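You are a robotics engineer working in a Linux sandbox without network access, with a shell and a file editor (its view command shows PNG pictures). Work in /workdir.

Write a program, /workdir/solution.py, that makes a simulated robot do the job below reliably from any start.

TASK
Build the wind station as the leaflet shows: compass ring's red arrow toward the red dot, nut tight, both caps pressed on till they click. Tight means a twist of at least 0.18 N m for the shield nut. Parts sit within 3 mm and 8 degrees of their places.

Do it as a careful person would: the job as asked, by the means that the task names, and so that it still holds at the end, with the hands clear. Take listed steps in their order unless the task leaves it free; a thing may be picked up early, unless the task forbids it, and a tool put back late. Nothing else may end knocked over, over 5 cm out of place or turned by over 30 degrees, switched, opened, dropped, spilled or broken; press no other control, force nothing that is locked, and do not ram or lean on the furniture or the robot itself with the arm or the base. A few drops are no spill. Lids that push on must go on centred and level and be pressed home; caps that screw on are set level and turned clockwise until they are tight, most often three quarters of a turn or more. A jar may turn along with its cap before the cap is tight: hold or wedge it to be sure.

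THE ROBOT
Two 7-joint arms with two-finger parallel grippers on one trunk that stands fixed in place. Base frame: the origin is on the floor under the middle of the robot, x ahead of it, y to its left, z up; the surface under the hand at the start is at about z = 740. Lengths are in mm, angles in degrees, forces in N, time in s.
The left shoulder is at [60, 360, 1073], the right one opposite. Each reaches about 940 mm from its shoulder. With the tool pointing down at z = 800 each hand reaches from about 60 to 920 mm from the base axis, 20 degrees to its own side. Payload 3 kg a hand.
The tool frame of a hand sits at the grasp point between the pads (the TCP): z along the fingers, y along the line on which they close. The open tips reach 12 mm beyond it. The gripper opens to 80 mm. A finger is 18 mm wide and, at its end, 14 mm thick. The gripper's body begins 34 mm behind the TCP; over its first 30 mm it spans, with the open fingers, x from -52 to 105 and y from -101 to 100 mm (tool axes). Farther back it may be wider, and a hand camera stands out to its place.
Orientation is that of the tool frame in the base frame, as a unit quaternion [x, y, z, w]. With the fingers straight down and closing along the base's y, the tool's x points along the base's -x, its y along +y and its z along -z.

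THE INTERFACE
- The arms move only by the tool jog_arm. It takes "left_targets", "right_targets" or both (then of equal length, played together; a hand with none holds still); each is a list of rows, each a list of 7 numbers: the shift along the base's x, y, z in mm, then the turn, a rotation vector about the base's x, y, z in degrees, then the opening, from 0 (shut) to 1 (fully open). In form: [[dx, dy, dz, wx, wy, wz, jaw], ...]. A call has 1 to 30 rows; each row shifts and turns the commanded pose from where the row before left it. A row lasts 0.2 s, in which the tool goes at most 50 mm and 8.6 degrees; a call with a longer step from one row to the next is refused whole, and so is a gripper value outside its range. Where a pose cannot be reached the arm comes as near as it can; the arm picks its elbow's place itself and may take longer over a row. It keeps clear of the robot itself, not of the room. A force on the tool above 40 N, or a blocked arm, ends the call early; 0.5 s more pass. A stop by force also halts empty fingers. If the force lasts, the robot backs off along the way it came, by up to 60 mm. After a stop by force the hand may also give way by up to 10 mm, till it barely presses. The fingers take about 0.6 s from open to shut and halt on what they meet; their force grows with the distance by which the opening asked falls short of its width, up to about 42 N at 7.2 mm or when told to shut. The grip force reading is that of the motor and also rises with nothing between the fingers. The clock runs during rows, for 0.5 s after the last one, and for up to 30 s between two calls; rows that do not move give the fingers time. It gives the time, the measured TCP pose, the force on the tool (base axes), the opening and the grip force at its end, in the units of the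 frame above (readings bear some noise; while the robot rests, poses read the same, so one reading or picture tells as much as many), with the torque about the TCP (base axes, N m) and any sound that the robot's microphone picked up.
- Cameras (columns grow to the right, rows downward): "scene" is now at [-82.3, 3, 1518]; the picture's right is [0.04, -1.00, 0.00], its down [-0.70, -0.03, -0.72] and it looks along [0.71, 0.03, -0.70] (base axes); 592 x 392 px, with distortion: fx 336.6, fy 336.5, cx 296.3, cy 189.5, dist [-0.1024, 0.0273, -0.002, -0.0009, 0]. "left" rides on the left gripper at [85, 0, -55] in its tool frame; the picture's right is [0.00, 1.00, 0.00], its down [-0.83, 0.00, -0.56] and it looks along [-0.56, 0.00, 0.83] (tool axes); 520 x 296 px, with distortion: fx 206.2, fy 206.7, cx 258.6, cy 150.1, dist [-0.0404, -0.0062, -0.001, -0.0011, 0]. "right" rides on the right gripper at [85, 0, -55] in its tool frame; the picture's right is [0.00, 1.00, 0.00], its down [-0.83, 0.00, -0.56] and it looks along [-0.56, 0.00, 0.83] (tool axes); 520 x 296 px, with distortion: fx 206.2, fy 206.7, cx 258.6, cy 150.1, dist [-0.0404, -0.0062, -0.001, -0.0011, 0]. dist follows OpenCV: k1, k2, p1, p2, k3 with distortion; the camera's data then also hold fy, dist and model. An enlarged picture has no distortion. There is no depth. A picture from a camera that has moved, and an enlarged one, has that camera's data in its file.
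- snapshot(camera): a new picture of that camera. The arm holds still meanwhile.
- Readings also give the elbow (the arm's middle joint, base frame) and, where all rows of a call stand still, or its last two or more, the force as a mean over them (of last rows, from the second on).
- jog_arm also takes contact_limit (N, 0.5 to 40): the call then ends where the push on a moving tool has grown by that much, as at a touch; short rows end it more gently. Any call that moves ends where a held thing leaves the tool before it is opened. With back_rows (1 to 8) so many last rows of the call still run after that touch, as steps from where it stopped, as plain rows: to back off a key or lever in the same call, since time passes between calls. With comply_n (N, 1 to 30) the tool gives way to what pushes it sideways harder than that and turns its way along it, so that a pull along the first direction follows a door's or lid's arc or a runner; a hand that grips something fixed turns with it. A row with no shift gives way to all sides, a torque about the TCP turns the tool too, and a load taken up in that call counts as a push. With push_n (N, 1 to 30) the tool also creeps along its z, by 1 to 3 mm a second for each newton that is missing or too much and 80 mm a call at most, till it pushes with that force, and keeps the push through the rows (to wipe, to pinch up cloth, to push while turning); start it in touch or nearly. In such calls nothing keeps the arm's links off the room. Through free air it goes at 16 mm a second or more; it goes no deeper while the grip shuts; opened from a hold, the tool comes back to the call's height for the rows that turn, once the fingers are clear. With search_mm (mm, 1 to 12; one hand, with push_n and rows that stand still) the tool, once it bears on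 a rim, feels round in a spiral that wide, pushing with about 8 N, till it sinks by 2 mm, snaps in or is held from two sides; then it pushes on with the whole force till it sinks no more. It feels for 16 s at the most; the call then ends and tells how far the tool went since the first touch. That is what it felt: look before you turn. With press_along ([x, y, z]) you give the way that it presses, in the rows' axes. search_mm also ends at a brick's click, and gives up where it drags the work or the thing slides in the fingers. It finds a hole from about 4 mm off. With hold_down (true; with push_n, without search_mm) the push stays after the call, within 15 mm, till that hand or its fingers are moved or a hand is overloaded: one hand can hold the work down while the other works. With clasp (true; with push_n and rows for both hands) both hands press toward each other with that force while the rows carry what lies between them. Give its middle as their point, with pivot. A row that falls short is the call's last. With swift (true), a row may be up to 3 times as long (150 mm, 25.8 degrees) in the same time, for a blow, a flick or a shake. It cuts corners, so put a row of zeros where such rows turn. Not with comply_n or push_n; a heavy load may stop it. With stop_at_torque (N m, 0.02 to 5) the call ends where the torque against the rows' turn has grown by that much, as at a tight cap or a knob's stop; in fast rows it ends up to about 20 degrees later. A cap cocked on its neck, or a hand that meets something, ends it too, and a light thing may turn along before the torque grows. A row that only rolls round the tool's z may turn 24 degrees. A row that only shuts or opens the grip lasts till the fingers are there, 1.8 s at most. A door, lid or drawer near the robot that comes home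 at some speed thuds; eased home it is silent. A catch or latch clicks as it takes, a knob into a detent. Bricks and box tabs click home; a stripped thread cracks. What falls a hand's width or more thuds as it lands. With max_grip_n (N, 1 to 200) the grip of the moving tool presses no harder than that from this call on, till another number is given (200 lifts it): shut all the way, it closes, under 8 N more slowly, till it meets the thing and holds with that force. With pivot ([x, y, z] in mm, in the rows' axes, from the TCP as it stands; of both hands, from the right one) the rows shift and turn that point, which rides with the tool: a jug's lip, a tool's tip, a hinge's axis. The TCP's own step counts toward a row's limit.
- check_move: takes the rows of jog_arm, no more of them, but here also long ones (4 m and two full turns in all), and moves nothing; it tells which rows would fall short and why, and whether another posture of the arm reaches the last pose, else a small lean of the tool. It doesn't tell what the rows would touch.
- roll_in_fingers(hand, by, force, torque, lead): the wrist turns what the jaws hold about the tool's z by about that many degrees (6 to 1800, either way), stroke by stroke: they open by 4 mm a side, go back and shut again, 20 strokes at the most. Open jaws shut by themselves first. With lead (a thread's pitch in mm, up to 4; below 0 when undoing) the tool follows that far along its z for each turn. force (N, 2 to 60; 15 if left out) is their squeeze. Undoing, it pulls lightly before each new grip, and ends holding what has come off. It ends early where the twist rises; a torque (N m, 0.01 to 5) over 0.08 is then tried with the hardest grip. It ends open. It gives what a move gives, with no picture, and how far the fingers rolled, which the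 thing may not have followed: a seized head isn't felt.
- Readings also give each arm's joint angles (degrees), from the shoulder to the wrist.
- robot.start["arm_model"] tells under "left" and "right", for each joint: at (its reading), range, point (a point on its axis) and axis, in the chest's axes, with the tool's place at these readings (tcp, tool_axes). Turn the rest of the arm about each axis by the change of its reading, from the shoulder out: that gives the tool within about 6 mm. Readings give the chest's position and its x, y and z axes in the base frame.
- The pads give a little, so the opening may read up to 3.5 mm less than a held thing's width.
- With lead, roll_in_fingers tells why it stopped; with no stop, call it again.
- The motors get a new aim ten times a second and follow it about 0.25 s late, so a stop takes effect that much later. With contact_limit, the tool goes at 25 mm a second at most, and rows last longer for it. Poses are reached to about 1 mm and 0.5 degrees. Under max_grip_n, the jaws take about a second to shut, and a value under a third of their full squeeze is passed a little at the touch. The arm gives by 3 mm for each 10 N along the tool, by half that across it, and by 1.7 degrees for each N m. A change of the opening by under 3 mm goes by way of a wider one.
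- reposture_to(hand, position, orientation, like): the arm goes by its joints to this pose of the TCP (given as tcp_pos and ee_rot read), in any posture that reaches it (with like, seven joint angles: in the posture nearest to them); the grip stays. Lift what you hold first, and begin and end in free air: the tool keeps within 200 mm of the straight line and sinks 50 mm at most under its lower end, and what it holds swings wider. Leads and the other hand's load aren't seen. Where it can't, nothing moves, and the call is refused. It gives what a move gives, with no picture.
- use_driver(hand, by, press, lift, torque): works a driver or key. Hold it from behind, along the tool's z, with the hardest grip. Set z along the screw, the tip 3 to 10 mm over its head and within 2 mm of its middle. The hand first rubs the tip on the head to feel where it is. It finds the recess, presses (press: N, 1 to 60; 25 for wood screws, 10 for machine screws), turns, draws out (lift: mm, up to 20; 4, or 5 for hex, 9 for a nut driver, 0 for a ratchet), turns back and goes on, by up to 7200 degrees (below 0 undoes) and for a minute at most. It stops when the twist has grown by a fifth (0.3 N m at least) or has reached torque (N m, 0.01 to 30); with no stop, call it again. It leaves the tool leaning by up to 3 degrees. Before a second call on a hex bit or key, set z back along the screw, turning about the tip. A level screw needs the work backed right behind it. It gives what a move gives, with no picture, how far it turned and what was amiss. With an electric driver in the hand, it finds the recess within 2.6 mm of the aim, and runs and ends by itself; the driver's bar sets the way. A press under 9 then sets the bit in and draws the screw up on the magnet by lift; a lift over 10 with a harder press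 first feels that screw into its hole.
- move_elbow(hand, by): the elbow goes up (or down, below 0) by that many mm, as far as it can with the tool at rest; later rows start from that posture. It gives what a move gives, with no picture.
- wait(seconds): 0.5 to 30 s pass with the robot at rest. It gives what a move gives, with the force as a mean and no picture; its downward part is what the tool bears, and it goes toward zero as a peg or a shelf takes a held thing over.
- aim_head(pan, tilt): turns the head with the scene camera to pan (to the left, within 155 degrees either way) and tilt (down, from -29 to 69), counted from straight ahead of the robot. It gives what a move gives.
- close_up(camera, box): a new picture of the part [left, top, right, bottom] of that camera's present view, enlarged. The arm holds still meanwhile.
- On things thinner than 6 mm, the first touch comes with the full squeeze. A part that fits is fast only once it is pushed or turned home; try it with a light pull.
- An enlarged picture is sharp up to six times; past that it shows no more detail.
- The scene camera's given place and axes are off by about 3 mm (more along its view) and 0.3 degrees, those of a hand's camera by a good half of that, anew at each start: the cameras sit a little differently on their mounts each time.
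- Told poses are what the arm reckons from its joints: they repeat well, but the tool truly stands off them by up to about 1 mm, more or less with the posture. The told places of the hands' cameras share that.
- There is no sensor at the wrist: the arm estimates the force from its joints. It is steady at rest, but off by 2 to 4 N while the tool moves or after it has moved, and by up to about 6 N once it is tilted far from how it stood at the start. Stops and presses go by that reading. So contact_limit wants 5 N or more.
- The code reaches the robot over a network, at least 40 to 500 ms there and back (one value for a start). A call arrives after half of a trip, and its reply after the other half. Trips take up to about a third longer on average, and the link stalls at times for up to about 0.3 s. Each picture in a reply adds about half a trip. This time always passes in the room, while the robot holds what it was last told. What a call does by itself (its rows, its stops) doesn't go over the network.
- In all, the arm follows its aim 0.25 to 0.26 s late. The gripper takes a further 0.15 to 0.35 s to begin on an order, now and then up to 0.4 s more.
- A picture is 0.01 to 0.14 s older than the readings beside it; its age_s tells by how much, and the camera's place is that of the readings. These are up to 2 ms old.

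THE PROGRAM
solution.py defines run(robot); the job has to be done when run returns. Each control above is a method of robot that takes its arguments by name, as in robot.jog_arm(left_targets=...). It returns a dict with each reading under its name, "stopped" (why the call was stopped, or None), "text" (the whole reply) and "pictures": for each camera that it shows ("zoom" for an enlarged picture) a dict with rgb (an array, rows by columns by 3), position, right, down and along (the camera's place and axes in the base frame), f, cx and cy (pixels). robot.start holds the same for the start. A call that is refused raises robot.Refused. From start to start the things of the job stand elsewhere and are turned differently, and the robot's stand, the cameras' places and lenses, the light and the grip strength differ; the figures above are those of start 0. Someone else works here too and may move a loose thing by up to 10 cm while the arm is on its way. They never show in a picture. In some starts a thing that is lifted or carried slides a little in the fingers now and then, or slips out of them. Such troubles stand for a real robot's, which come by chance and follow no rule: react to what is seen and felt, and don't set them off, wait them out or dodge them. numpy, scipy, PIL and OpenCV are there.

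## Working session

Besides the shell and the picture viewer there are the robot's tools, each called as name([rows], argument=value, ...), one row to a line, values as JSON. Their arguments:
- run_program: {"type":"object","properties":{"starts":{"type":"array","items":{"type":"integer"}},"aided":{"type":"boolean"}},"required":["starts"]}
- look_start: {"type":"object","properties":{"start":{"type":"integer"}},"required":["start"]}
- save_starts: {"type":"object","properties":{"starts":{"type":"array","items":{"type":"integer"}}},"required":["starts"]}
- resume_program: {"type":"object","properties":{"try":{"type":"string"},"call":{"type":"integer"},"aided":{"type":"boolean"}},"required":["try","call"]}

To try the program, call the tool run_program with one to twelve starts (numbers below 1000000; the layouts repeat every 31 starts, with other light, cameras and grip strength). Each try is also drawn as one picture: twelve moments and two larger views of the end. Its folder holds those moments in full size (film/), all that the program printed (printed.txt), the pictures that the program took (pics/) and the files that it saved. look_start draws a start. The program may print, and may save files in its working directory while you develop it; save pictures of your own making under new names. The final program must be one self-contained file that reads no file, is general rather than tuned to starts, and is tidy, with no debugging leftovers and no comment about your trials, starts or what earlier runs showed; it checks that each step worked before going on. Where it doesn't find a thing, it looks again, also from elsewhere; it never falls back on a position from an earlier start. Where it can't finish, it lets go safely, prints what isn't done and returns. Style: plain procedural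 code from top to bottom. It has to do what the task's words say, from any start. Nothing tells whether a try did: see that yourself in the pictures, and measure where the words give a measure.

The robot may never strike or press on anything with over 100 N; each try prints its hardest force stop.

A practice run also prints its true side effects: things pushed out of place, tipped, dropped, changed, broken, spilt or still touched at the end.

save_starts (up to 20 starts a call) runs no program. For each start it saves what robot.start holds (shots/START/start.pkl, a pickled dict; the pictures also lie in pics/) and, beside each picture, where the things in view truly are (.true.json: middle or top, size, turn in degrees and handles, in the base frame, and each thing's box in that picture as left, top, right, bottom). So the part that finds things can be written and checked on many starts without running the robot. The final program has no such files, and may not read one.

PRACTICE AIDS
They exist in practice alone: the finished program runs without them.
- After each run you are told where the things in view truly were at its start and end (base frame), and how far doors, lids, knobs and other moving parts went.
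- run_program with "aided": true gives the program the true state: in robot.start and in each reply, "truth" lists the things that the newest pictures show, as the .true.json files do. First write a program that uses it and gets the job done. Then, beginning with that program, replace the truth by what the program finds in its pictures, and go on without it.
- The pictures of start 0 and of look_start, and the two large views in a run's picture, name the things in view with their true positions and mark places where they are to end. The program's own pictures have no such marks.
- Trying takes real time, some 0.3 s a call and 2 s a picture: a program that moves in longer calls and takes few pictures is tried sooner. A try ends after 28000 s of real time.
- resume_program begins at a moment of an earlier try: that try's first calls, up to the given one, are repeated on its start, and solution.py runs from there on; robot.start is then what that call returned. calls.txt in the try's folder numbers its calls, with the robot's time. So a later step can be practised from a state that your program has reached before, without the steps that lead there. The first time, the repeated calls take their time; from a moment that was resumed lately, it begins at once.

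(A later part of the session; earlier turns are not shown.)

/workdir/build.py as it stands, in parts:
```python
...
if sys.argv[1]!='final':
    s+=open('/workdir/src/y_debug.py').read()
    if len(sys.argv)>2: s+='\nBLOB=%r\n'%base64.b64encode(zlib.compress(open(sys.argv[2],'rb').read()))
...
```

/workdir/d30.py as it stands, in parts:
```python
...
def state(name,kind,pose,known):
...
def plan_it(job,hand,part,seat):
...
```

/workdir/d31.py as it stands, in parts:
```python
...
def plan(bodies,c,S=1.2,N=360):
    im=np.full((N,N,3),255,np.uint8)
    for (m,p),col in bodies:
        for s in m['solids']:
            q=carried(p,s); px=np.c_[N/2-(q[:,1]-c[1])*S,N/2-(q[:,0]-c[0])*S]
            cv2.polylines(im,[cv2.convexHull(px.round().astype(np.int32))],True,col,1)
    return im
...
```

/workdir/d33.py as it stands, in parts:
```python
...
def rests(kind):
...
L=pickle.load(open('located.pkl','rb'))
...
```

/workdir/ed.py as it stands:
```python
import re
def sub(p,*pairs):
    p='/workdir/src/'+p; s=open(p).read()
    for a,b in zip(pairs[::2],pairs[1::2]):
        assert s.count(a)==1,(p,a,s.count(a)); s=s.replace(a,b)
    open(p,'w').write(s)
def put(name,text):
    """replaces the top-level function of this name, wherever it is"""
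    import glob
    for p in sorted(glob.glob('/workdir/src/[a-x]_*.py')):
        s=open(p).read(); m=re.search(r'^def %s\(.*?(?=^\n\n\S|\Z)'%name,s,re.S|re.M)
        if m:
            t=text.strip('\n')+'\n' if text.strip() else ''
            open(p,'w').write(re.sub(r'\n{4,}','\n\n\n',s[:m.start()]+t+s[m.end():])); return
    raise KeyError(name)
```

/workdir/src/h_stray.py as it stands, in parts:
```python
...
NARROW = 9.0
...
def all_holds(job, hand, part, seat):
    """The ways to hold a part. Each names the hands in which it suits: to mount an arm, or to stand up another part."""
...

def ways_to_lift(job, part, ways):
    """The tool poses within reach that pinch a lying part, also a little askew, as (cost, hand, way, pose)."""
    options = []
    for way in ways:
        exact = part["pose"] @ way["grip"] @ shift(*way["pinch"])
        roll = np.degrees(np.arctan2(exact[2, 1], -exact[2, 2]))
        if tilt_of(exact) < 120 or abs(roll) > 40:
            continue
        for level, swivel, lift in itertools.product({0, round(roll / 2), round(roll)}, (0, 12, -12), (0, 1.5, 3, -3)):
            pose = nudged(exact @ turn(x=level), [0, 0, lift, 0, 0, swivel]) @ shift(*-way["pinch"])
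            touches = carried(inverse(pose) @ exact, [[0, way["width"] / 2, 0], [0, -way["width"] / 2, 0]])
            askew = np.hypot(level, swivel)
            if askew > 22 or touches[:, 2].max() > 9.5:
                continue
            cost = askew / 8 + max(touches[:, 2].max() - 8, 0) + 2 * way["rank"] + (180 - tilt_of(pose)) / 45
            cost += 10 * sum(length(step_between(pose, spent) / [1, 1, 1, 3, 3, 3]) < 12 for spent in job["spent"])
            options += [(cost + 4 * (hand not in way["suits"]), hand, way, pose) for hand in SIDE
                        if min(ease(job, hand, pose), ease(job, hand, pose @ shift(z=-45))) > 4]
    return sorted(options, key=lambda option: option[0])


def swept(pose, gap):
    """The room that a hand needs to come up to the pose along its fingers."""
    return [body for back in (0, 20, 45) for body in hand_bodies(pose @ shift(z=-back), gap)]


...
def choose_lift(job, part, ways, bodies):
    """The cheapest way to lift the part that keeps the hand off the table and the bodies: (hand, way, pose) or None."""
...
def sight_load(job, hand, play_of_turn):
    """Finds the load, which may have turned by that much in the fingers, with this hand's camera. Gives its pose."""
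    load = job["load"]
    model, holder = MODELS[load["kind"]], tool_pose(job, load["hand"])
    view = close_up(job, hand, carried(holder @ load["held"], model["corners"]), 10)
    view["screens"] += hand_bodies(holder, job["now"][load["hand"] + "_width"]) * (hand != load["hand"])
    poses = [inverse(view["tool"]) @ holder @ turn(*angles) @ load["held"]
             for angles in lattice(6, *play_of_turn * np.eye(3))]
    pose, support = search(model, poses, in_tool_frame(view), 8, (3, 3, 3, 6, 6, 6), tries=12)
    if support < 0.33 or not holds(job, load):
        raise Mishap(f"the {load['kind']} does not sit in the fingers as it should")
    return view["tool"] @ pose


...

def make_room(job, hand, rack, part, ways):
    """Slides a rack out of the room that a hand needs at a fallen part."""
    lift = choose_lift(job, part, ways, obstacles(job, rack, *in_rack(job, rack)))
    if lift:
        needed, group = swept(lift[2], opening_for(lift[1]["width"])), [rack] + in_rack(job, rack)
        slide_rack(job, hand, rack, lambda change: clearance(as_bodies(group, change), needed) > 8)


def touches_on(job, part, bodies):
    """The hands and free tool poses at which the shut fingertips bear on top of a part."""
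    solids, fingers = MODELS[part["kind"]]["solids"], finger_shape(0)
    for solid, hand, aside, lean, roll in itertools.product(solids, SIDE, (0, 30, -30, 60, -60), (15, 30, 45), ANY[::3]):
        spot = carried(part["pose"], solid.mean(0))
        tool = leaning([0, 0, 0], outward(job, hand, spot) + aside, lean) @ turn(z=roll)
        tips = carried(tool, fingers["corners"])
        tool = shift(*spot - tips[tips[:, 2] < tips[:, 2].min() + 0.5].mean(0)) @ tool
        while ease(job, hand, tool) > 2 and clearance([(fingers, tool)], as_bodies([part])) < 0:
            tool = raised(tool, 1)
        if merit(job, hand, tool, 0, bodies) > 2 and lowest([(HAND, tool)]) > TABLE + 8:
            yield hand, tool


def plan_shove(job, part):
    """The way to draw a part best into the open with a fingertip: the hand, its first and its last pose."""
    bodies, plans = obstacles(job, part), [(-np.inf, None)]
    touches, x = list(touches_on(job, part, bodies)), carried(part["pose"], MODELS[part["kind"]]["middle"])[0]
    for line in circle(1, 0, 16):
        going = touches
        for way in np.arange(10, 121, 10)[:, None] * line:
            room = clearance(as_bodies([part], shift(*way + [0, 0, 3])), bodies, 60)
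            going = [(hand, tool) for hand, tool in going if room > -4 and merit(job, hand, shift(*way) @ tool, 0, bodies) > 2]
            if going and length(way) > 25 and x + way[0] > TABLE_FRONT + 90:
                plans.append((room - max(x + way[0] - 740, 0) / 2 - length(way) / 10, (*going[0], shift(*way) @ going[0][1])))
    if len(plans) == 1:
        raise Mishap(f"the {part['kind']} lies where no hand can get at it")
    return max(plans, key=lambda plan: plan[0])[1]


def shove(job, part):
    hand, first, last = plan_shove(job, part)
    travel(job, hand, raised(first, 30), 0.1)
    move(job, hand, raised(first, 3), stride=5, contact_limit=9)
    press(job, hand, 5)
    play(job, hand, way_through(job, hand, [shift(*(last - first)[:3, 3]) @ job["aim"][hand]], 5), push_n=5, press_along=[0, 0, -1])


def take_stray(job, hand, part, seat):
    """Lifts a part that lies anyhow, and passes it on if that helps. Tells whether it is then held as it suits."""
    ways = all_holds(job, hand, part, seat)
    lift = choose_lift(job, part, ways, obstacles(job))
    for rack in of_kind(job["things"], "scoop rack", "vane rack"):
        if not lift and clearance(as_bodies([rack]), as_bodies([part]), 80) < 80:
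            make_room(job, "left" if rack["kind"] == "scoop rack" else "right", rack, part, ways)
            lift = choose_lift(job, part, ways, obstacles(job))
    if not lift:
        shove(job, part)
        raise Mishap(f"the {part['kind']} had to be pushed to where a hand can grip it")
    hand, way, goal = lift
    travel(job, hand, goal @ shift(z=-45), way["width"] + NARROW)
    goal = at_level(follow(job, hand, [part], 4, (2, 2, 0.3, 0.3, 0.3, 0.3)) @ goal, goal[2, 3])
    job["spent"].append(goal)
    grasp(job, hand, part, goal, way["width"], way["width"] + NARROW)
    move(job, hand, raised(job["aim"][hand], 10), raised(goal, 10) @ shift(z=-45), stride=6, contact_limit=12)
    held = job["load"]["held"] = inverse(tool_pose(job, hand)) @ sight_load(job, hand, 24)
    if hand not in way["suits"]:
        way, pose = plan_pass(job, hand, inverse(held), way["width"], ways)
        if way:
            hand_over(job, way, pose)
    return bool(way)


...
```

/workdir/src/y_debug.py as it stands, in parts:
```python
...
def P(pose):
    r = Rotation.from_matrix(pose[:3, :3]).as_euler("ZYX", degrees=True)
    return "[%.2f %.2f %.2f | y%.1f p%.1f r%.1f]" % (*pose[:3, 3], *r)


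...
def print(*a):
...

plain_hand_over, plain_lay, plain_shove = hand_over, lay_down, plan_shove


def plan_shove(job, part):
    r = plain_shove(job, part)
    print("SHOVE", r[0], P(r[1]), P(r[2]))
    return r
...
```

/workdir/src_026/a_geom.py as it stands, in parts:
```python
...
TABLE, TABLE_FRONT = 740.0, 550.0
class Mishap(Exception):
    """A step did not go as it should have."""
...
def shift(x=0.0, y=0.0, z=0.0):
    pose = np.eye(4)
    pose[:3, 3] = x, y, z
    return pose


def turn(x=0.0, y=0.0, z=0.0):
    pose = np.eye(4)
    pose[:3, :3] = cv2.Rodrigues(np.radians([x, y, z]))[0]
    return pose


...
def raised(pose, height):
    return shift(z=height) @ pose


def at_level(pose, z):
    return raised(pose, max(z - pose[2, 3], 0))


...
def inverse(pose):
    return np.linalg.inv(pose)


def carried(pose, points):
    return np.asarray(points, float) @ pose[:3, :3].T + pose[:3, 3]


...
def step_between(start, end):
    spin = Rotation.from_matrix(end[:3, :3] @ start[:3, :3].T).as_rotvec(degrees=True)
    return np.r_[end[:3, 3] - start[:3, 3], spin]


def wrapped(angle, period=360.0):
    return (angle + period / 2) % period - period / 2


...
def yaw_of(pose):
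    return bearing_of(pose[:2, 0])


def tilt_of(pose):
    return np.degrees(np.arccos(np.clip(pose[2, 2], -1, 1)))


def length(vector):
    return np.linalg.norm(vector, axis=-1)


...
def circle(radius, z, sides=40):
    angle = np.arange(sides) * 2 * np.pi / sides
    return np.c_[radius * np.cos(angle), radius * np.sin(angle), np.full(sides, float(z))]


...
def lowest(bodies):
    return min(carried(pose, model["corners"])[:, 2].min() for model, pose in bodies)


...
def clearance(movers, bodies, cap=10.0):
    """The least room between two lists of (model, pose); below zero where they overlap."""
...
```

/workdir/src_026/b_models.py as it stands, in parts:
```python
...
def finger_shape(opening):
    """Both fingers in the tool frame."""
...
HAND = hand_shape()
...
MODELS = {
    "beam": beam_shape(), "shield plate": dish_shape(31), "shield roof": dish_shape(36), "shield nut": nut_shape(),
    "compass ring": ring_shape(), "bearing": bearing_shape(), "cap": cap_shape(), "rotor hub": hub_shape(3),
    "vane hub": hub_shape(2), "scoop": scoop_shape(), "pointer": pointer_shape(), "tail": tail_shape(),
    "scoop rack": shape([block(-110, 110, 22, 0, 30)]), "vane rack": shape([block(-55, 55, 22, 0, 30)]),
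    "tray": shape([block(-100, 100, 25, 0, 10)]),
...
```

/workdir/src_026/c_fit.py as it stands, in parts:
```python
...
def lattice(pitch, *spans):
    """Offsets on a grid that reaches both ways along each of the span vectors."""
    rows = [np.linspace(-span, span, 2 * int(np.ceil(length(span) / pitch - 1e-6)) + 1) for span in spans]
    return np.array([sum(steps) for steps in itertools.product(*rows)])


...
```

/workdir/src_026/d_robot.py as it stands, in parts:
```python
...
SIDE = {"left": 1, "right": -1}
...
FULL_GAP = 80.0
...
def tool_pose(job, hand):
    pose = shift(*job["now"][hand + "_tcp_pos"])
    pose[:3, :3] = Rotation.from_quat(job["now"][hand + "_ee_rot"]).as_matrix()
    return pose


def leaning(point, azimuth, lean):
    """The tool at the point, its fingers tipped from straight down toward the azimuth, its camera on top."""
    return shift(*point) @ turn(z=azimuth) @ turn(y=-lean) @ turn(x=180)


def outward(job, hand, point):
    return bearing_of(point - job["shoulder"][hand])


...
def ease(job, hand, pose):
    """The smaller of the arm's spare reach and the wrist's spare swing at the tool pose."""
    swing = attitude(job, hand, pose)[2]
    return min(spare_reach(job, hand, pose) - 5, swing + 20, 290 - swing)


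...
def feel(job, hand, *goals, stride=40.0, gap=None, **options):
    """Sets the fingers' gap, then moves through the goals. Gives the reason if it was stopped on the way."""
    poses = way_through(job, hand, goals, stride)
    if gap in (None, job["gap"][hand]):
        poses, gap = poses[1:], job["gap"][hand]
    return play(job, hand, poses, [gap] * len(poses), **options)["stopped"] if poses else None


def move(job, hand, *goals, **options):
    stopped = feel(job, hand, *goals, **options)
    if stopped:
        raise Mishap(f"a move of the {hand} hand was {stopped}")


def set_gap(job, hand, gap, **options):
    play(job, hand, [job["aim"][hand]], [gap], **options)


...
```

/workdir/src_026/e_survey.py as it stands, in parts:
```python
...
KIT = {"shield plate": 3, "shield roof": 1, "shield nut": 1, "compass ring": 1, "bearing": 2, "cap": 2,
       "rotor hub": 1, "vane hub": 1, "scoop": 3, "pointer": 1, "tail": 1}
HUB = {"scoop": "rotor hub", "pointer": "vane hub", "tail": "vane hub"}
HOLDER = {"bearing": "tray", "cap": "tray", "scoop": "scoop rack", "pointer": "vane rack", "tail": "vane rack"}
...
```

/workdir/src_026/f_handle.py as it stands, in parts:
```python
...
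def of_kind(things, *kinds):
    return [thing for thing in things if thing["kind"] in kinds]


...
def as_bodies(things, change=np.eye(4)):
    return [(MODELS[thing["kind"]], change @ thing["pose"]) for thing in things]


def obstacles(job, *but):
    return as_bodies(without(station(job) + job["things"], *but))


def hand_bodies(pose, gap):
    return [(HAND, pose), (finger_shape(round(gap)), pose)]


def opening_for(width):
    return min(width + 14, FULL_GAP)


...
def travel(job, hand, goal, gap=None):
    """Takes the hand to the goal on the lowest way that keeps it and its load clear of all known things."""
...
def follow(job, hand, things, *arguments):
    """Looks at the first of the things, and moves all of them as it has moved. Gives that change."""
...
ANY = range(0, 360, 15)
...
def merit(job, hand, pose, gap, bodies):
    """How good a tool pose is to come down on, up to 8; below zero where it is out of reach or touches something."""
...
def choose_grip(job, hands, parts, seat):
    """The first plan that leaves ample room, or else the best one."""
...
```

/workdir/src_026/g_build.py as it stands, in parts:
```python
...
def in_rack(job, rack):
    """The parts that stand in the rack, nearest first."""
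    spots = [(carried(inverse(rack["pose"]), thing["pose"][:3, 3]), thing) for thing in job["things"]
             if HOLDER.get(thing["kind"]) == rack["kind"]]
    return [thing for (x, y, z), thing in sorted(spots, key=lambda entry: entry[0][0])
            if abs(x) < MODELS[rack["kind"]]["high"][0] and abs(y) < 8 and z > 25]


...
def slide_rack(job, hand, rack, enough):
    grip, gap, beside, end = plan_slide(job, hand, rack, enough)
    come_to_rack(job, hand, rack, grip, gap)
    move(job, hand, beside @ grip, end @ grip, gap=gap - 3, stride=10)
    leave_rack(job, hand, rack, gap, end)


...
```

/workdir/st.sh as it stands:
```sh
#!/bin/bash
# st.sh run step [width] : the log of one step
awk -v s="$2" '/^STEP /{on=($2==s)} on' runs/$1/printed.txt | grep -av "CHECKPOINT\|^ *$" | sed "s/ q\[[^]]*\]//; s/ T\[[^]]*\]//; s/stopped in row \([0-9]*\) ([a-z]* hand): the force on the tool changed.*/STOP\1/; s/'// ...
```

```bash
cd /workdir; cat > /tmp/p1.py <<'EOF'
import sys; sys.path.insert(0,'/workdir')
from ed import *
put('touches_on','''
def shove_starts(job, part, line):
    """The hands and tool poses within reach at which the shut fingers stand behind a part, to push it along the line."""
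    body, fingers = as_bodies([part]), finger_shape(0)
    for solid, hand, aside, lean, roll in itertools.product(body[0][0]["solids"], SIDE, (0, 30, -30, 60, -60),
                                                            (15, 30, 45), ANY[::3]):
        spot = carried(part["pose"], solid.mean(0))
        tool = leaning(spot, outward(job, hand, spot) + aside, lean) @ turn(z=roll) @ shift(z=-10)
        tool = raised(tool, max(spot[2] - 4, lowest(body) + 2.5) - lowest([(fingers, tool)]))
        while ease(job, hand, tool) > 2 and lowest([(HAND, tool)]) > TABLE + 5:
            tool = shift(*-3 * line) @ tool
            if clearance(hand_bodies(tool, 0), body) > 3:
                yield hand, tool
                break
''')
put('plan_shove','''
def plan_shove(job, part):
    """The push that brings a part best into the open: the hand, its first pose and the shift."""
    bodies, plans, x = obstacles(job, part), [], carried(part["pose"], MODELS[part["kind"]]["middle"])[0]
    for line in circle(1, 0, 16):
        starts = shove_starts(job, part, line)
        for way in np.arange(0, 121, 10)[:, None] * line:
            room = clearance(as_bodies([part], shift(*way + [0, 0, 3])), bodies, 60)
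            starts = [(hand, tool) for hand, tool in starts if merit(job, hand, shift(*way) @ tool, 0, bodies) > 2]
            if not starts or room < -4 or x + way[0] < TABLE_FRONT + 90:
                break
            plans += [(room - max(x + way[0] - 740, 0) / 2 - length(way) / 10, *starts[0], shift(*way) @ starts[0][1])] * bool(length(way) > 25)
    if not plans:
        raise Mishap(f"the {part['kind']} lies where no hand can get at it")
    return max(plans, key=lambda plan: plan[0])[1:]
''')
put('shove','''
def shove(job, part):
    hand, first, last = plan_shove(job, part)
    travel(job, hand, raised(first, 30), 0.1)
    move(job, hand, first, last, stride=5, contact_limit=7)
''')
sub('h_stray.py','lattice(6, *play_of_turn * np.eye(3))','lattice(6, *play_of_turn * np.eye(3))',
'''    held = job["load"]["held"] = inverse(tool_pose(job, hand)) @ sight_load(job, hand, 24)
''','''    askew = length(step_between(goal, part["pose"] @ way["grip"])[3:]) + 5
    held = job["load"]["held"] = inverse(tool_pose(job, hand)) @ sight_load(job, hand, (askew, 24, askew))
''')
EOF
python3 /tmp/p1.py;  time timeout 560 python3 d43.py
```

```text
126  | r [-55.0, -23.0] lean15 sw105 29s YYY
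10
36/2 ointer [962, -230, 751] t179:  NO SHOVE 4s
40/2 ointer [878, -229, 754] t19:  NO SHOVE 19s
33/3 scoop [751, 290, 777] t86:  | l [-46.0, 111.0] lean15 sw2 70s YYY
40/3 scoop [810, 128, 777] t35:  | l [28.0, 11.0] lean45 sw136 60s nYY
42/1 scoop [889, 158, 747] t77:  NO SHOVE 6s
42/3 scoop [928, 2, 748] t90:  NO SHOVE 3s
62/0 scoop [815, 131, 776] t36:  | l [28.0, 11.0] lean45 sw136 49s nnn NO SHOVE 37s
33/0 tail [885, -190, 746] t91:  NO SHOVE 6s
36/0 tail [907, -177, 747] t90:  NO SHOVE 4s
40/0 tail [920, -291, 746] t88:  NO SHOVE 3s
real	3m42.597s
user	5m35.997s
sys	0m0.232s
```

```bash
cd /workdir; cp src/h_stray.py /tmp/h_side.py; cat > /tmp/p1.py <<'EOF'
import sys; sys.path.insert(0,'/workdir')
from ed import *
put('shove_starts','''
def rough_holds(job, part):
    """The hands, gaps and tool poses within reach at which the fingertips straddle some piece of a part anyhow."""
    body = as_bodies([part])
    for solid, hand, aside, lean, roll in itertools.product(body[0][0]["solids"], SIDE, (0, 30, -30, 60, -60),
                                                            (15, 30, 45, 60), ANY[::2]):
        points = carried(part["pose"], solid)
        tool = leaning(points.mean(0), outward(job, hand, points[0]) + aside, lean) @ turn(z=roll) @ shift(z=-8)
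        gap = np.ptp(points @ tool[:3, 1]) + 6
        if ease(job, hand, tool) > 2 and gap < FULL_GAP:
            rise = max(TABLE + 2 - lowest(hand_bodies(tool, gap)), 0)
            if rise < 4 and clearance(swept(raised(tool, rise), gap), body) > 0.5:
                yield hand, gap, raised(tool, rise)
''')
put('plan_shove','''
def plan_shove(job, part):
    """The push that brings a part best into the open: the hand, its first pose and the shift."""
    bodies, plans, x = obstacles(job, part), [], carried(part["pose"], MODELS[part["kind"]]["middle"])[0]
    holds = [(hand, gap, tool) for hand, gap, tool in rough_holds(job, part) if clearance(swept(tool, gap), bodies) > 1]
    print(len(holds))
    for line in circle(1, 0, 16):
        starts = holds
        for way in np.arange(10, 121, 10)[:, None] * line:
            room = clearance(as_bodies([part], shift(*way + [0, 0, 3])), bodies, 60)
            starts = [(hand, gap, tool) for hand, gap, tool in starts if merit(job, hand, shift(*way) @ tool, gap, bodies) > 1]
            if not starts or room < -4 or x + way[0] < TABLE_FRONT + 90:
                break
            plans += [(room - max(x + way[0] - 740, 0) / 2 - length(way) / 10, *starts[0][::2], shift(*way) @ starts[0][2])] * bool(length(way) > 25)
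    if not plans:
        raise Mishap(f"the {part['kind']} lies where no hand can get at it")
    return max(plans, key=lambda plan: plan[0])[1:]
''')
EOF
python3 /tmp/p1.py;  time timeout 560 python3 d43.py
```

```text
12
126  | r [-55.0, -23.0] lean15 sw60 4s YYY
10
36/2 ointer [962, -230, 751] t179:  NO SHOVE 0s
40/2 ointer [878, -229, 754] t19:  | r [-120.0, 0.0] lean15 sw90 2s YYY
33/3 scoop [751, 290, 777] t86:  | l [-46.0, 111.0] lean15 sw-0 4s YYY
40/3 scoop [810, 128, 777] t35:  NO SHOVE 2s
42/1 scoop [889, 158, 747] t77:  NO SHOVE 1s
42/3 scoop [928, 2, 748] t90:  NO SHOVE 0s
62/0 scoop [815, 131, 776] t36:  | l [-11.0, 28.0] lean45 sw150 2s YYY
33/0 tail [885, -190, 746] t91:  NO SHOVE 0s
36/0 tail [907, -177, 747] t90:  NO SHOVE 0s
5
3
0
0
3
0
14
0
0
0
40/0 tail [920, -291, 746] t88:  NO SHOVE 0s
real	0m50.041s
user	1m26.848s
sys	0m0.203s
```

```bash
cd /workdir; cat d33.py; nproc
```

```text
from d30 import *
def rests(kind):
    m=MODELS[kind]; H=[ConvexHull(s) for s in m['solids']]
    com=sum(h.volume*s.mean(0) for h,s in zip(H,m['solids']))/sum(h.volume for h in H)
    if kind=='scoop': com=np.array([28,-4,4.])
    rng=np.random.default_rng(0); out=[]; C=m['corners']-com
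    for _ in range(150):
        u=rng.normal(size=3); u/=length(u)
        for it in range(400):
            c=C[(C@u).argmin()]; g=c-(c@u)*u; u=u+g/max(length(g),1e-6)*(0.02 if it<300 else 0.003); u/=length(u)
        per=LOOKS[kind][1]
        key=lambda v:(v[2],) if per==0 or kind=='compass ring' else (v[2],np.hypot(*v[:2])*np.cos(np.radians(bearing_of(v)*360/per)),np.hypot(*v[:2])*np.sin(np.radians(bearing_of(v)*360/per)))
        for o in out:
            if length(np.subtract(key(o[0]),key(u)))<.15: o[1]+=1; break
        else: out.append([u,1])
    R=[]
    for u,n in out:
        p=inverse(toward(u)); p=shift(*-carried(p,m['middle'])[:2],TABLE-lowest([(m,p)]))@p; R.append((p,n/150))
    return R
L=pickle.load(open('located.pkl','rb'))
def test(a):
    kind,rest,pr=a; known=[x for x in L if x[0]=='33/0'][0][3]; o=[]; t=time.time()
    for yaw in range(10,360,72):
        job,hand,part,seat=state('33/0',kind,shift(690,0,0)@turn(z=yaw)@rest,[k for k in known if k[0] in('beam',)])
        o.append(plan_it(job,hand,part,seat).replace('lean','L').replace(' > ','>').replace('pass ','P').replace('lay down','DOWN'))
    return '%s t%.0f p%.2f %.0fs: '%(kind,tilt_of(rest),pr,(time.time()-t)/5)+'; '.join(o)
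if __name__=='__main__':
    D=[(k,p,pr) for k in KIT if len(sys.argv)<2 or k in sys.argv[1:] for p,pr in rests(k) if tilt_of(p)>5 and pr>0.015]
    for r in mp.Pool(2).imap(test,D,1): print(r,flush=True)
2
```

```bash
cd /workdir; cat > /tmp/p1.py <<'EOF'
import sys; sys.path.insert(0,'/workdir')
from ed import *
put('rough_holds','''
def rough_holds(job, part, bodies):
    """The hands, gaps and free tool poses at which the fingertips straddle some piece of a part, however askew."""
    for solid, hand, lean, aside, roll in itertools.product(MODELS[part["kind"]]["solids"], SIDE, range(10, 60, 10),
                                                            (0, 25, -25, 50, -50), ANY):
        points = carried(part["pose"], solid)
        tool = leaning(points.mean(0), outward(job, hand, points[0]) + aside, lean) @ turn(z=roll) @ shift(z=-8)
        gap = min(np.ptp(points @ tool[:3, 1]) + 6, FULL_GAP)
        rise = max(TABLE + 2 - lowest(hand_bodies(tool, gap)), 0)
        if rise < 4 and ease(job, hand, tool) > 2 and clearance(swept(raised(tool, rise), gap), bodies, 1) > 0.8:
            yield hand, gap, raised(tool, rise)
''')
put('plan_shove','''
def plan_drag(job, part):
    """The rough hold on a part, and the shift by which it is best drawn into the open."""
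    bodies, plans, x = obstacles(job, part), [], carried(part["pose"], MODELS[part["kind"]]["middle"])[0]
    options = list(itertools.islice(rough_holds(job, part, obstacles(job)), 40))
    for line in circle(1, 0, 16):
        left = options
        for way in np.arange(10, 121, 10)[:, None] * line:
            room = clearance(as_bodies([part], shift(*way + [0, 0, 3])), bodies, 60)
            left = [(hand, gap, tool) for hand, gap, tool in left if merit(job, hand, shift(*way) @ tool, gap, bodies) > 1]
            if not left or room < -4 or x + way[0] < TABLE_FRONT + 90:
                break
            plans.append((room - max(x + way[0] - 740, 0) / 2 - abs(length(way) - 50) / 10, *left[0], way))
    if not plans:
        raise Mishap(f"the {part['kind']} lies where no hand can get at it")
    return max(plans, key=lambda plan: plan[0])[1:]
''')
put('shove','''
def drag_out(job, part):
    hand, gap, tool, way = plan_drag(job, part)
    travel(job, hand, tool @ shift(z=-45), gap)
    move(job, hand, tool, stride=5, contact_limit=9)
    set_gap(job, hand, 0, max_grip_n=8)
    feel(job, hand, shift(*way) @ tool, stride=5, contact_limit=7)
''')
sub('h_stray.py','        shove(job, part)\n','        drag_out(job, part)\n','had to be pushed to','had to be drawn to')
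sub('y_debug.py','''lay_down, plan_shove


def plan_shove(job, part):
    r = plain_shove(job, part)
    print("SHOVE", r[0], P(r[1]), P(r[2]))''','''lay_down, plan_drag


def plan_drag(job, part):
    r = plain_shove(job, part)
    print("SHOVE", r[0], round(r[1]), P(r[2]), r[3].round())''')
EOF
python3 /tmp/p1.py
cat > d45.py <<'EOF'
from d33 import *
import copy
def try_drag(job,hand,part,seat,ways):
    o=''
    for k in range(2):
        t=time.time()
        try: h,g,a,d=plan_drag(job,part)
        except Mishap: return o+' NO DRAG %.0fs'%(time.time()-t)
        o+=' | %s %s lean%.0f g%.0f %.0fs'%(h[0],d[:2].round().tolist(),180-tilt_of(a),g,time.time()-t)
        part['pose']=shift(*d)@part['pose']
        if choose_lift(job,part,ways,obstacles(job)): return o+' OK'
    return o+' still none'
def case(a):
    name,kind,pose,known=a; job,hand,part,seat=state(*a); ways=all_holds(job,hand,part,seat)
    o='%s %s %s t%.0f: '%(name,kind[-6:],pose[:3,3].astype(int).tolist(),tilt_of(pose))
    if tilt_of(pose)<7 and choose_grip(job,list(SIDE),[part],seat)['merit']>=1: return o+'direct'
    if choose_lift(job,part,ways,obstacles(job)): return o+'direct'
    j2,p2=copy.deepcopy((job,part))
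    return o+plan_it(j2,hand,p2,seat)+' ||'+try_drag(job,hand,part,seat,ways)
def cases(kinds,n,seed):
    rng=np.random.default_rng(seed); R={k:rests(k) for k in kinds}; out=[]
    while len(out)<n:
        name,_,_,known=L[rng.integers(len(L))]; kind=kinds[rng.integers(len(kinds))]
        src=[p for k,p in known if k==kind]
        if not src: continue
        a=src[rng.integers(len(src))]; job,hand,part,seat=state(name,kind,a,known)
        if a[0,3]>850:
            d=shift(845-a[0,3]); known=[(k,d@p if k in (HOLDER[kind],) or HOLDER.get(k)==HOLDER[kind] else p) for k,p in known]; a=d@a
            job,hand,part,seat=state(name,kind,a,known)
        b=seat[:3,3]+carried(turn(z=outward(job,hand,seat[:3,3])),[-20,-32,0] if kind in HUB else [-48,0,0]); s=rng.random()
        rest=R[kind][rng.choice(len(R[kind]),p=np.array([p for _,p in R[kind]])/sum(p for _,p in R[kind]))][0]
        for _ in range(50):
            yaw=yaw_of(a)+s*wrapped(yaw_of(seat)-yaw_of(a)); m=a[:3,3]*(1-s)+b*s+carried(turn(z=yaw),MODELS[kind]['middle'])+rng.normal(size=3)*20
            pose=shift(*m[:2])@turn(z=yaw-yaw_of(rest)+rng.normal()*30)@rest
            if clearance([(MODELS[kind],pose)],obstacles(job,part))>0 and m[0]>570: out.append((name,kind,pose,known)); break
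    return out
if __name__=='__main__':
    if sys.argv[1]=='old': D=[a for a in L if a[2] is not None and a[0] in "36/2 40/2 33/3 40/3 42/1 42/3 62/0 33/0 36/0 40/0".split() and a[1] in HUB]
    elif sys.argv[1]=='arms': D=cases(['scoop']*3+['tail','pointer'],80,0)
    else: D=cases([k for k in KIT if k not in HUB and k!='shield nut'],80,0)
    n=0
    for r in mp.Pool(2).imap(case,D,1):
        if r.endswith('direct'): n+=1
        else: print(r,flush=True)
    print(n,'direct of',len(D))
EOF
time timeout 570 python3 d45.py old
```

```text
36/2 ointer [962, -230, 751] t179: NO LIFT || NO DRAG 1s
40/2 ointer [878, -229, 754] t19: NO LIFT || | r [-120.0, 0.0] lean20 g25 6s OK
33/3 scoop [751, 290, 777] t86: slide gap45 [30.0, -30.0] l w24 lean5 > lay down || | l [-46.0, 111.0] lean10 g27 14s OK
40/3 scoop [810, 128, 777] t35: NO LIFT || | l [-35.0, 35.0] lean40 g25 13s OK
42/1 scoop [889, 158, 747] t77: NO LIFT || NO DRAG 2s
42/3 scoop [928, 2, 748] t90: NO LIFT || NO DRAG 1s
62/0 scoop [815, 131, 776] t36: NO LIFT || | l [-8.0, 18.0] lean40 g26 11s OK
33/0 tail [885, -190, 746] t91: NO LIFT || NO DRAG 1s
36/0 tail [907, -177, 747] t90: NO LIFT || NO DRAG 1s
40/0 tail [920, -291, 746] t88: NO LIFT || NO DRAG 0s
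0 direct of 10
real	1m15.034s
user	2m24.498s
sys	0m0.231s
```

```bash
cd /workdir; time timeout 575 python3 d45.py arms
```

```text
36/1 scoop [893, 249, 753] t147: NO SLIDE NO LIFT || NO DRAG 2s
36/7 scoop [892, 112, 753] t147: NO LIFT || NO DRAG 1s
38/1 scoop [870, 155, 753] t147: slide gap45 [-195.0, 0.0] l w42 lean47 > lay down || | l [-120.0, 0.0] lean10 g35 4s OK
33/10 scoop [871, 195, 747] t80: NO LIFT || NO DRAG 1s
62/8 tail [829, -331, 746] t90: slide gap34 [-120.0, 0.0] r w8 lean2 > lay down || NO DRAG 1s
36/7 scoop [849, 167, 753] t37: NO LIFT || | l [-111.0, 46.0] lean20 g27 4s OK
36/0 scoop [887, 146, 747] t80: slide gap43 [-105.0, 0.0] l w42 lean35 > lay down || NO DRAG 1s
62/5 scoop [894, 109, 753] t147: NO LIFT || NO DRAG 2s
62/6 scoop [900, 81, 746] t90: NO LIFT || NO DRAG 1s
62/2 scoop [845, 158, 747] t80: NO LIFT || NO DRAG 4s
38/1 tail [911, -327, 746] t90: NO LIFT || NO DRAG 1s
36/6 scoop [887, 245, 747] t80: NO SLIDE NO LIFT || NO DRAG 2s
62/4 ointer [853, -217, 746] t90: slide gap34 [-150.0, 0.0] r w8 lean15 > lay down || NO DRAG 3s
62/8 scoop [805, 186, 753] t37: NO LIFT || | l [-120.0, 0.0] lean10 g26 11s OK
40/3 scoop [837, 275, 753] t37: NO LIFT || | l [31.0, -74.0] lean10 g27 4s | l [-46.0, -19.0] lean20 g26 5s still none
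38/3 scoop [899, 54, 746] t90: NO LIFT || NO DRAG 1s
62/8 scoop [833, 198, 753] t37: NO LIFT || | l [-111.0, -46.0] lean10 g27 11s | l [-11.0, -28.0] lean10 g27 12s still none
33/2 scoop [895, 120, 753] t147: NO LIFT || NO DRAG 2s
62/4 tail [902, -238, 746] t90: NO LIFT || NO DRAG 1s
62/8 tail [882, -210, 746] t90: NO LIFT || NO DRAG 1s
62/0 tail [883, -249, 746] t90: NO LIFT || NO DRAG 1s
42/0 scoop [857, 169, 746] t90: NO LIFT || | l [-110.0, 0.0] lean10 g47 9s OK
33/8 scoop [834, 170, 753] t37: NO LIFT || | l [-55.0, 23.0] lean10 g23 5s | l [-78.0, -78.0] lean10 g27 11s OK
62/2 scoop [876, 172, 746] t90: NO LIFT || NO DRAG 1s
36/10 scoop [887, 58, 746] t90: NO LIFT || NO DRAG 1s
62/7 ointer [840, -209, 751] t179: NO LIFT || NO DRAG 4s
33/3 scoop [754, 320, 746] t90: slide gap45 [-60.0, -30.0] l w24 lean3 > lay down || | l [-38.0, 92.0] lean10 g47 9s OK
33/0 ointer [857, -227, 746] t90: NO LIFT || | r [-19.0, -46.0] lean10 g25 2s OK
40/6 scoop [850, 228, 746] t90: NO LIFT || | l [-111.0, -46.0] lean10 g19 9s OK
42/9 scoop [828, 197, 753] t37: NO LIFT || | l [-92.0, -38.0] lean30 g25 8s OK
42/5 scoop [849, 160, 753] t37: NO LIFT || NO DRAG 5s
42/9 scoop [831, 175, 746] t90: NO LIFT || NO DRAG 4s
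33/4 scoop [831, 180, 753] t37: NO LIFT || | l [-120.0, 0.0] lean20 g27 9s OK
42/7 scoop [883, 284, 746] t90: NO LIFT || | l [-85.0, 85.0] lean10 g47 8s OK
62/5 ointer [857, -220, 746] t90: NO LIFT || NO DRAG 3s
42/4 scoop [890, 130, 746] t90: NO LIFT || NO DRAG 1s
36/9 scoop [884, 135, 753] t37: NO LIFT || NO DRAG 2s
42/1 scoop [808, 158, 746] t90: NO LIFT || NO DRAG 6s
40/6 scoop [779, 335, 746] t90: slide gap45 [-75.0, 0.0] l w24 lean3 > lay down || | l [-85.0, 85.0] lean10 g47 7s OK
33/0 scoop [758, 204, 753] t37: NO LIFT || | l [-71.0, -71.0] lean10 g27 10s OK
40 direct of 80
real	7m41.635s
user	14m51.811s
sys	0m0.260s
```

```bash
cd /workdir; cat > /tmp/p1.py <<'EOF'
import sys; sys.path.insert(0,'/workdir')
from ed import *
put('make_room','')
put('plan_drag','''
def plan_drag(job, part):
    """A rough hold on a part with the shift that draws it best into the open; or None."""
    bodies, x = obstacles(job, part), carried(part["pose"], MODELS[part["kind"]]["middle"])[0]
    options, plans = list(itertools.islice(rough_holds(job, part), 40)), [(-np.inf, None)]
    for line in circle(1, 0, 16):
        free = options
        for way in np.arange(10, 151, 10)[:, None] * line:
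            room = clearance(as_bodies([part], raised(shift(*way), 3)), bodies, 80)
            free = [(hand, gap, tool) for hand, gap, tool in free
                    if room > -4 and merit(job, hand, shift(*way) @ tool, gap, bodies) > 1]
            if free and length(way) > 15 and x + way[0] > TABLE_FRONT + 90:
                plans.append((room - max(x + way[0] - 720, 0) / 2, (*free[0], way)))
    return max(plans, key=lambda plan: plan[0])[1]
''')
put('drag_out','''
def make_room(job, part, ways):
    """Draws a part that no hand can lift into the open, or else slides away a rack that is in the hand's way."""
    drag = plan_drag(job, part)
    if drag:
        hand, gap, tool, way = drag
        travel(job, hand, tool @ shift(z=-45), gap)
        job["spent"].append(tool)
        move(job, hand, tool, stride=5, contact_limit=9)
        set_gap(job, hand, 0, max_grip_n=8)
        feel(job, hand, raised(shift(*way) @ tool, 1), stride=5, contact_limit=7)
        return set_gap(job, hand, gap, max_grip_n=200)
    for hand, kind in (("left", "scoop rack"), ("right", "vane rack")):
        for rack in of_kind(job["things"], kind):
            group = [rack] + in_rack(job, rack)
            lift = choose_lift(job, part, ways, obstacles(job, *group))
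            if lift:
                needed = swept(lift[2], opening_for(lift[1]["width"]))
                return slide_rack(job, hand, rack, lambda change: clearance(as_bodies(group, change), needed) > 8)
''')
put('rough_holds','''
def rough_holds(job, part):
    """The hands, gaps and free tool poses at which the fingertips straddle some piece of a part, however askew."""
    for solid, hand, lean, aside, roll in itertools.product(MODELS[part["kind"]]["solids"], SIDE, range(10, 60, 10),
                                                            (0, 25, -25, 50, -50), ANY):
        points = carried(part["pose"], solid)
        tool = leaning(points.mean(0), outward(job, hand, points[0]) + aside, lean) @ turn(z=roll) @ shift(z=-8)
        gap = min(np.ptp(points @ tool[:3, 1]) + 6, FULL_GAP)
        rise = max(TABLE + 2 - lowest(hand_bodies(tool, gap)), 0)
        tool = raised(tool, rise)
        if rise < 4 and ease(job, hand, tool) > 2 and not times_tried(job, tool):
            if clearance(swept(tool, gap), obstacles(job), 1) > 0.8:
                yield hand, gap, tool
''')
sub('h_stray.py','''    for rack in of_kind(job["things"], "scoop rack", "vane rack"):
        if not lift and clearance(as_bodies([rack]), as_bodies([part]), 80) < 80:
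            make_room(job, "left" if rack["kind"] == "scoop rack" else "right", rack, part, ways)
            lift = choose_lift(job, part, ways, obstacles(job))
    if not lift:
        drag_out(job, part)
        raise Mishap(f"the {part['kind']} had to be drawn to where a hand can grip it")
''','''    if not lift:
        make_room(job, part, ways)
        raise Mishap(f"the {part['kind']} lay where no hand could lift it")
''','''            cost += 10 * sum(length(step_between(pose, spent) / [1, 1, 1, 3, 3, 3]) < 12 for spent in job["spent"])
''','''            cost += 10 * times_tried(job, pose)
''','''def ways_to_lift(''','''def times_tried(job, pose):
    """How often a hand has already come to the present part at about this pose."""
    return sum(length(step_between(pose, spent) / [1, 1, 1, 3, 3, 3]) < 12 for spent in job["spent"])


def ways_to_lift(''')
sub('y_debug.py','''print("SHOVE", r[0], round(r[1]), P(r[2]), r[3].round())''','''print("SHOVE", r and (r[0], round(r[1]), P(r[2]), r[3].round()))''')
EOF
python3 /tmp/p1.py; python3 build.py e4.py runs/026_start126/ck_t5.pkl
```

```text
2183 lines
```

resume_program(try="026_start126", call=506, aided=true)

```text
start 126: the program ran to its end; ended at 1236 s after 86 calls; force stops 0; side effects: none; picture: runs/029_start126/film.png
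truly, at the start (base frame, mm): spindle bearing middle [622.0, 71.0, 753.0], turned -84.0 degrees; spindle bearing middle [628.0, 21.0, 753.0], turned -84.0 degrees; rotor hub middle [673.0, 156.0, 752.0], turned -75.0 degrees; wind scoop middle [637.0, 278.0, 775.0], turned 105.0 degrees; wind scoop middle [709.0, 298.0, 775.0], turned 105.0 degrees; wind scoop middle [781.0, 318.0, 775.0], turned 105.0 degrees; compass ring middle [638.0, -157.0, 745.0], turned -82.0 degrees; vane hub middle [619.0, -336.0, 752.0], turned -120.0 degrees; vane tail middle [962.0, -385.0, 785.0], turned -93.0 degrees; vane pointer middle [903.0, -370.0, 768.0], turned -93.0 degrees; shield plate middle [725.0, 48.0, 751.0], turned -92.0 degrees; shield plate middle [730.0, -40.0, 751.0], turned -95.0 degrees; shield plate middle [733.0, -175.0, 751.0], turned -85.0 degrees; shield roof middle [807.0, -294.0, 751.0], turned -89.0 degrees; spindle cap middle [633.0, -29.0, 758.0], turned -84.0 degrees; spindle cap middle [638.0, -79.0, 758.0], turned -84.0 degrees
truly, at the end (base frame, mm): spindle bearing middle [829.0, -169.0, 809.0], turned -39.0 degrees; rotor hub middle [836.0, 100.0, 825.0], turned -9.0 degrees; wind scoop middle [886.0, 86.0, 836.0], turned -9.0 degrees; wind scoop middle [817.0, 156.0, 836.0], turned 111.0 degrees; wind scoop middle [791.0, 61.0, 836.0], turned -129.0 degrees; compass ring middle [829.0, -169.0, 783.0], turned 89.0 degrees; vane hub middle [829.0, -169.0, 825.0], turned 14.0 degrees; vane tail middle [886.0, -154.0, 844.0], turned 14.0 degrees; vane pointer middle [779.0, -360.0, 768.0], turned -93.0 degrees; shield plate middle [831.0, -34.0, 812.0], turned -107.0 degrees; shield plate middle [830.0, -34.0, 794.0], turned -94.0 degrees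; shield plate middle [830.0, -35.0, 776.0], turned -86.0 degrees; shield roof middle [831.0, -34.0, 830.0], turned -75.0 degrees; spindle cap middle [832.0, 101.0, 846.0], turned -69.0 degrees; spindle cap middle [829.0, -169.0, 846.0], turned -64.0 degrees; shield nut middle [830.0, -34.0, 850.0], turned -157.0 degrees
] F[-1.0, 1.4, 2.1] T[-0.06, -0.2, -0.09] w80.0 g0 q[-17, -10, -1, 145, 0, 45, -128] {'seconds': 0.5} 
CHECKPOINT end clock 1235.7


























































































































































































































































































































































































































































































































































































































































































































































































































































































































































































































































































































































































































































































































































































































































































































































































































































































































































































































































































































































































































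

































































































































































































































































































































































 TROUBLES [(20, 'the tail lay where no hand could lift it')] step 20
```

```bash
cd /workdir; ./st.sh 029_start126 20 190 | grep -v "^FIT\|^STOCK" | sed -n 1,32p
```

```text
STEP 20 mount [right,tail]
LIFT none
SHOVE (right,27,[835.61 -234.77 766.70 | y112.0 p7.4 r150.9],array([-150.,   0.,   0.]))
1059.9 r [814.6,-245.2,839.0] F[-0.8,1.5,1.9] w27.2 g0  
1061.5 r [813.8,-237.8,805.1] F[0.1,1.3,1.6] w27.2 g0  
1064.3 r [835.5,-233.9,768.9] F[-2.8,3.0,5.9] w27.4 g1 {cl9} 
1067.0 r [836.2,-233.2,769.3] F[-2.6,3.5,7.5] w19.2 g6 {max_grip_n: 8} 
1069.1 r [806.3,-234.7,771.9] F[-0.9,1.3,3.1] w0.6 g0 {cl7} stopped in row 8 (right hand): the held thing left the tool; the commanded 
1070.1 r [806.3,-234.7,770.2] F[0.3,3.5,2.6] w26.4 g0 {max_grip_n: 200} 
Trouble with the tail: the tail lay where no hand could lift it
1071.2 r wai [806.4,-234.6,770.4] F[0.2,2.7,1.9] w26.4 g0 {seconds: 0.5} 
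1074.8 r [806.0,-234.0,930.2] F[-1.2,2.2,1.5] w40.5 g0 {max_grip_n: 200} 
1080.3 r [479.5,-499.8,980.9] F[-1.0,1.3,0.4] w40.5 g0  
1082.4 r rep [479.8,-500.0,980.0] F[0.0,1.8,0.9] w40.5 g0 {hand: right,position: [480.0,-500.0,980.0],like: [0,10,0,125,0,50,-120],orientation: [0.8191520442889919,-0.573576436351046,-3.5121
1088.2 l [761.3,100.9,909.8] F[0.8,-2.7,1.4] w79.6 g0  
1095.4 l [479.9,500.4,979.9] F[1.9,-0.1,-1.2] w79.6 g0  
1099.7 r [758.9,-168.9,910.1] F[-1.0,1.7,1.9] w79.4 g0  
SPOTS tail [[856.0,-278.0]]
1107.9 r [746.9,-289.0,909.9] F[-1.4,1.5,1.3] w79.4 g0  
1109.9 r [815.0,-171.5,910.2] F[-1.8,1.7,2.0] w79.4 g0  
1112.1 r [837.3,-390.9,909.7] F[-0.7,1.2,0.8] w79.4 g0  
LOCATE tail [856.0,-278.0,754.0] ([846.28 -253.21 747.41 | y-24.4 p4.9 r89.9],90)
LIFT tail right w 8.0 [] lean 15 [850.57 -243.66 754.69 | y-115.7 p14.8 r180.0]
1124.7 r [845.8,-254.0,797.9] F[-0.8,2.0,1.5] w17.1 g0  
PLAN right tail [850.12 -244.11 754.69 | y-115.8 p14.8 r179.5] w 8.0 grip [-0.68 7.61 -10.45 | y-90.0 p-75.0 r-175.0]
1127.6 r [849.9,-243.8,754.6] F[-0.2,1.7,1.3] w17.1 g0 {cl9} 
1128.8 r [849.9,-243.8,754.5] F[0.5,1.5,0.7] w7.0 g37  
1132.0 r [845.5,-254.5,808.5] F[1.0,2.1,0.2] w7.0 g37 {cl12} 
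1138.4 r [661.8,-190.4,782.6] F[-1.1,2.5,1.1] w7.0 g37  
1140.8 r [661.6,-190.6,753.5] F[-1.2,1.6,0.1] w7.0 g37 {cl6} 
1142.8 r [661.3,-190.7,775.1] F[-0.4,2.1,0.7] w17.1 g0  
1144.7 r [661.4,-190.6,800.8] F[0.5,2.5,1.0] w79.6 g0  
```

```bash
cd /workdir; cat > /tmp/p1.py <<'EOF'
import sys; sys.path.insert(0,'/workdir')
from ed import *
put('rough_holds','''
def rough_holds(job, part):
    """The free tool poses at which the fingers straddle some piece of a part, however askew: (room, hand, gap, pose)."""
    for solid, hand, lean, aside, roll in itertools.product(MODELS[part["kind"]]["solids"], SIDE, range(10, 60, 10),
                                                            range(-50, 51, 25), ANY):
        points = carried(part["pose"], solid)
        tool = leaning(points.mean(0), outward(job, hand, points[0]) + aside, lean) @ turn(z=roll) @ shift(z=-5)
        gap = min(np.ptp(points @ tool[:3, 1]) + 7, FULL_GAP)
        rise = max(TABLE + 2 - lowest(hand_bodies(tool, gap)), 0)
        tool = raised(tool, rise)
        if rise < 6 and ease(job, hand, tool) > 2 and not times_tried(job, tool):
            room = clearance(swept(tool, gap), obstacles(job), 3)
            if room > 0.8:
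                yield room, hand, gap, tool
''')
put('plan_drag','''
def plan_drag(job, part):
    """A rough hold on a part with the shift that draws it best into the open; or None."""
    bodies, x = obstacles(job, part), carried(part["pose"], MODELS[part["kind"]]["middle"])[0]
    options, plans = sorted(rough_holds(job, part), key=lambda option: -option[0])[:40], [(-np.inf, None)]
    for line in circle(1, 0, 16):
        free = [option[1:] for option in options]
        for way in np.arange(10, 151, 10)[:, None] * line:
            room = clearance(as_bodies([part], raised(shift(*way), 3)), bodies, 80)
            free = [(hand, gap, tool) for hand, gap, tool in free
                    if room > -4 and merit(job, hand, shift(*way) @ tool, gap, bodies) > 1]
            if free and length(way) > 15 and x + way[0] > TABLE_FRONT + 90:
                plans.append((room - max(x + way[0] - 720, 0) / 2, (*free[0], way)))
    return max(plans, key=lambda plan: plan[0])[1]


def come_to_stray(job, hand, part, goal, gap):
    """Brings the open fingers near their goal at a lying part. Gives the goal as the camera sees it from there."""
    travel(job, hand, goal @ shift(z=-45), gap)
    job["spent"].append(goal)
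    return at_level(follow(job, hand, [part], 4, (2, 2, 0.3, 0.3, 0.3, 0.3)) @ goal, goal[2, 3])
''')
sub('h_stray.py','''        travel(job, hand, tool @ shift(z=-45), gap)
        job["spent"].append(tool)
        move(job, hand, tool, stride=5, contact_limit=9)
        set_gap(job, hand, 0, max_grip_n=8)
        feel(job, hand, raised(shift(*way) @ tool, 1), stride=5, contact_limit=7)
''','''        move(job, hand, come_to_stray(job, hand, part, tool, gap), stride=5, contact_limit=9)
        set_gap(job, hand, 0, max_grip_n=15)
        feel(job, hand, shift(*way) @ job["aim"][hand], stride=5, contact_limit=7)
''','''    travel(job, hand, goal @ shift(z=-45), way["width"] + NARROW)
    goal = at_level(follow(job, hand, [part], 4, (2, 2, 0.3, 0.3, 0.3, 0.3)) @ goal, goal[2, 3])
    job["spent"].append(goal)
''','''    goal = come_to_stray(job, hand, part, goal, way["width"] + NARROW)
''')
EOF
python3 /tmp/p1.py; sed -i 's/        try: h,g,a,d=plan_drag(job,part)/        try: h,g,a,d=plan_drag(job,part)/; s/except Mishap: return o+. NO DRAG/except TypeError: return o+'"'"' NO DRAG/; s/return o+plan_it(j2,hand,p2,seat)+/return o+/' d45.py; time python3 d45.py old; python3 build.py e4.py runs/026_start126/ck_t5.pkl
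```

```text
36/2 ointer [962, -230, 751] t179:  || NO DRAG 1s
40/2 ointer [878, -229, 754] t19:  || | r [-90.0, 0.0] lean20 g28 4s OK
33/3 scoop [751, 290, 777] t86:  || | l [-54.0, 129.0] lean30 g49 8s OK
40/3 scoop [810, 128, 777] t35:  || | l [-14.0, 14.0] lean50 g26 11s OK
42/1 scoop [889, 158, 747] t77:  || NO DRAG 2s
42/3 scoop [928, 2, 748] t90:  || NO DRAG 1s
62/0 scoop [815, 131, 776] t36:  || | l [-8.0, 18.0] lean40 g28 11s OK
33/0 tail [885, -190, 746] t91:  || NO DRAG 1s
36/0 tail [907, -177, 747] t90:  || NO DRAG 1s
40/0 tail [920, -291, 746] t88:  || NO DRAG 1s
0 direct of 10
2187 lines
real	0m40.975s
user	1m14.247s
sys	0m0.169s
```

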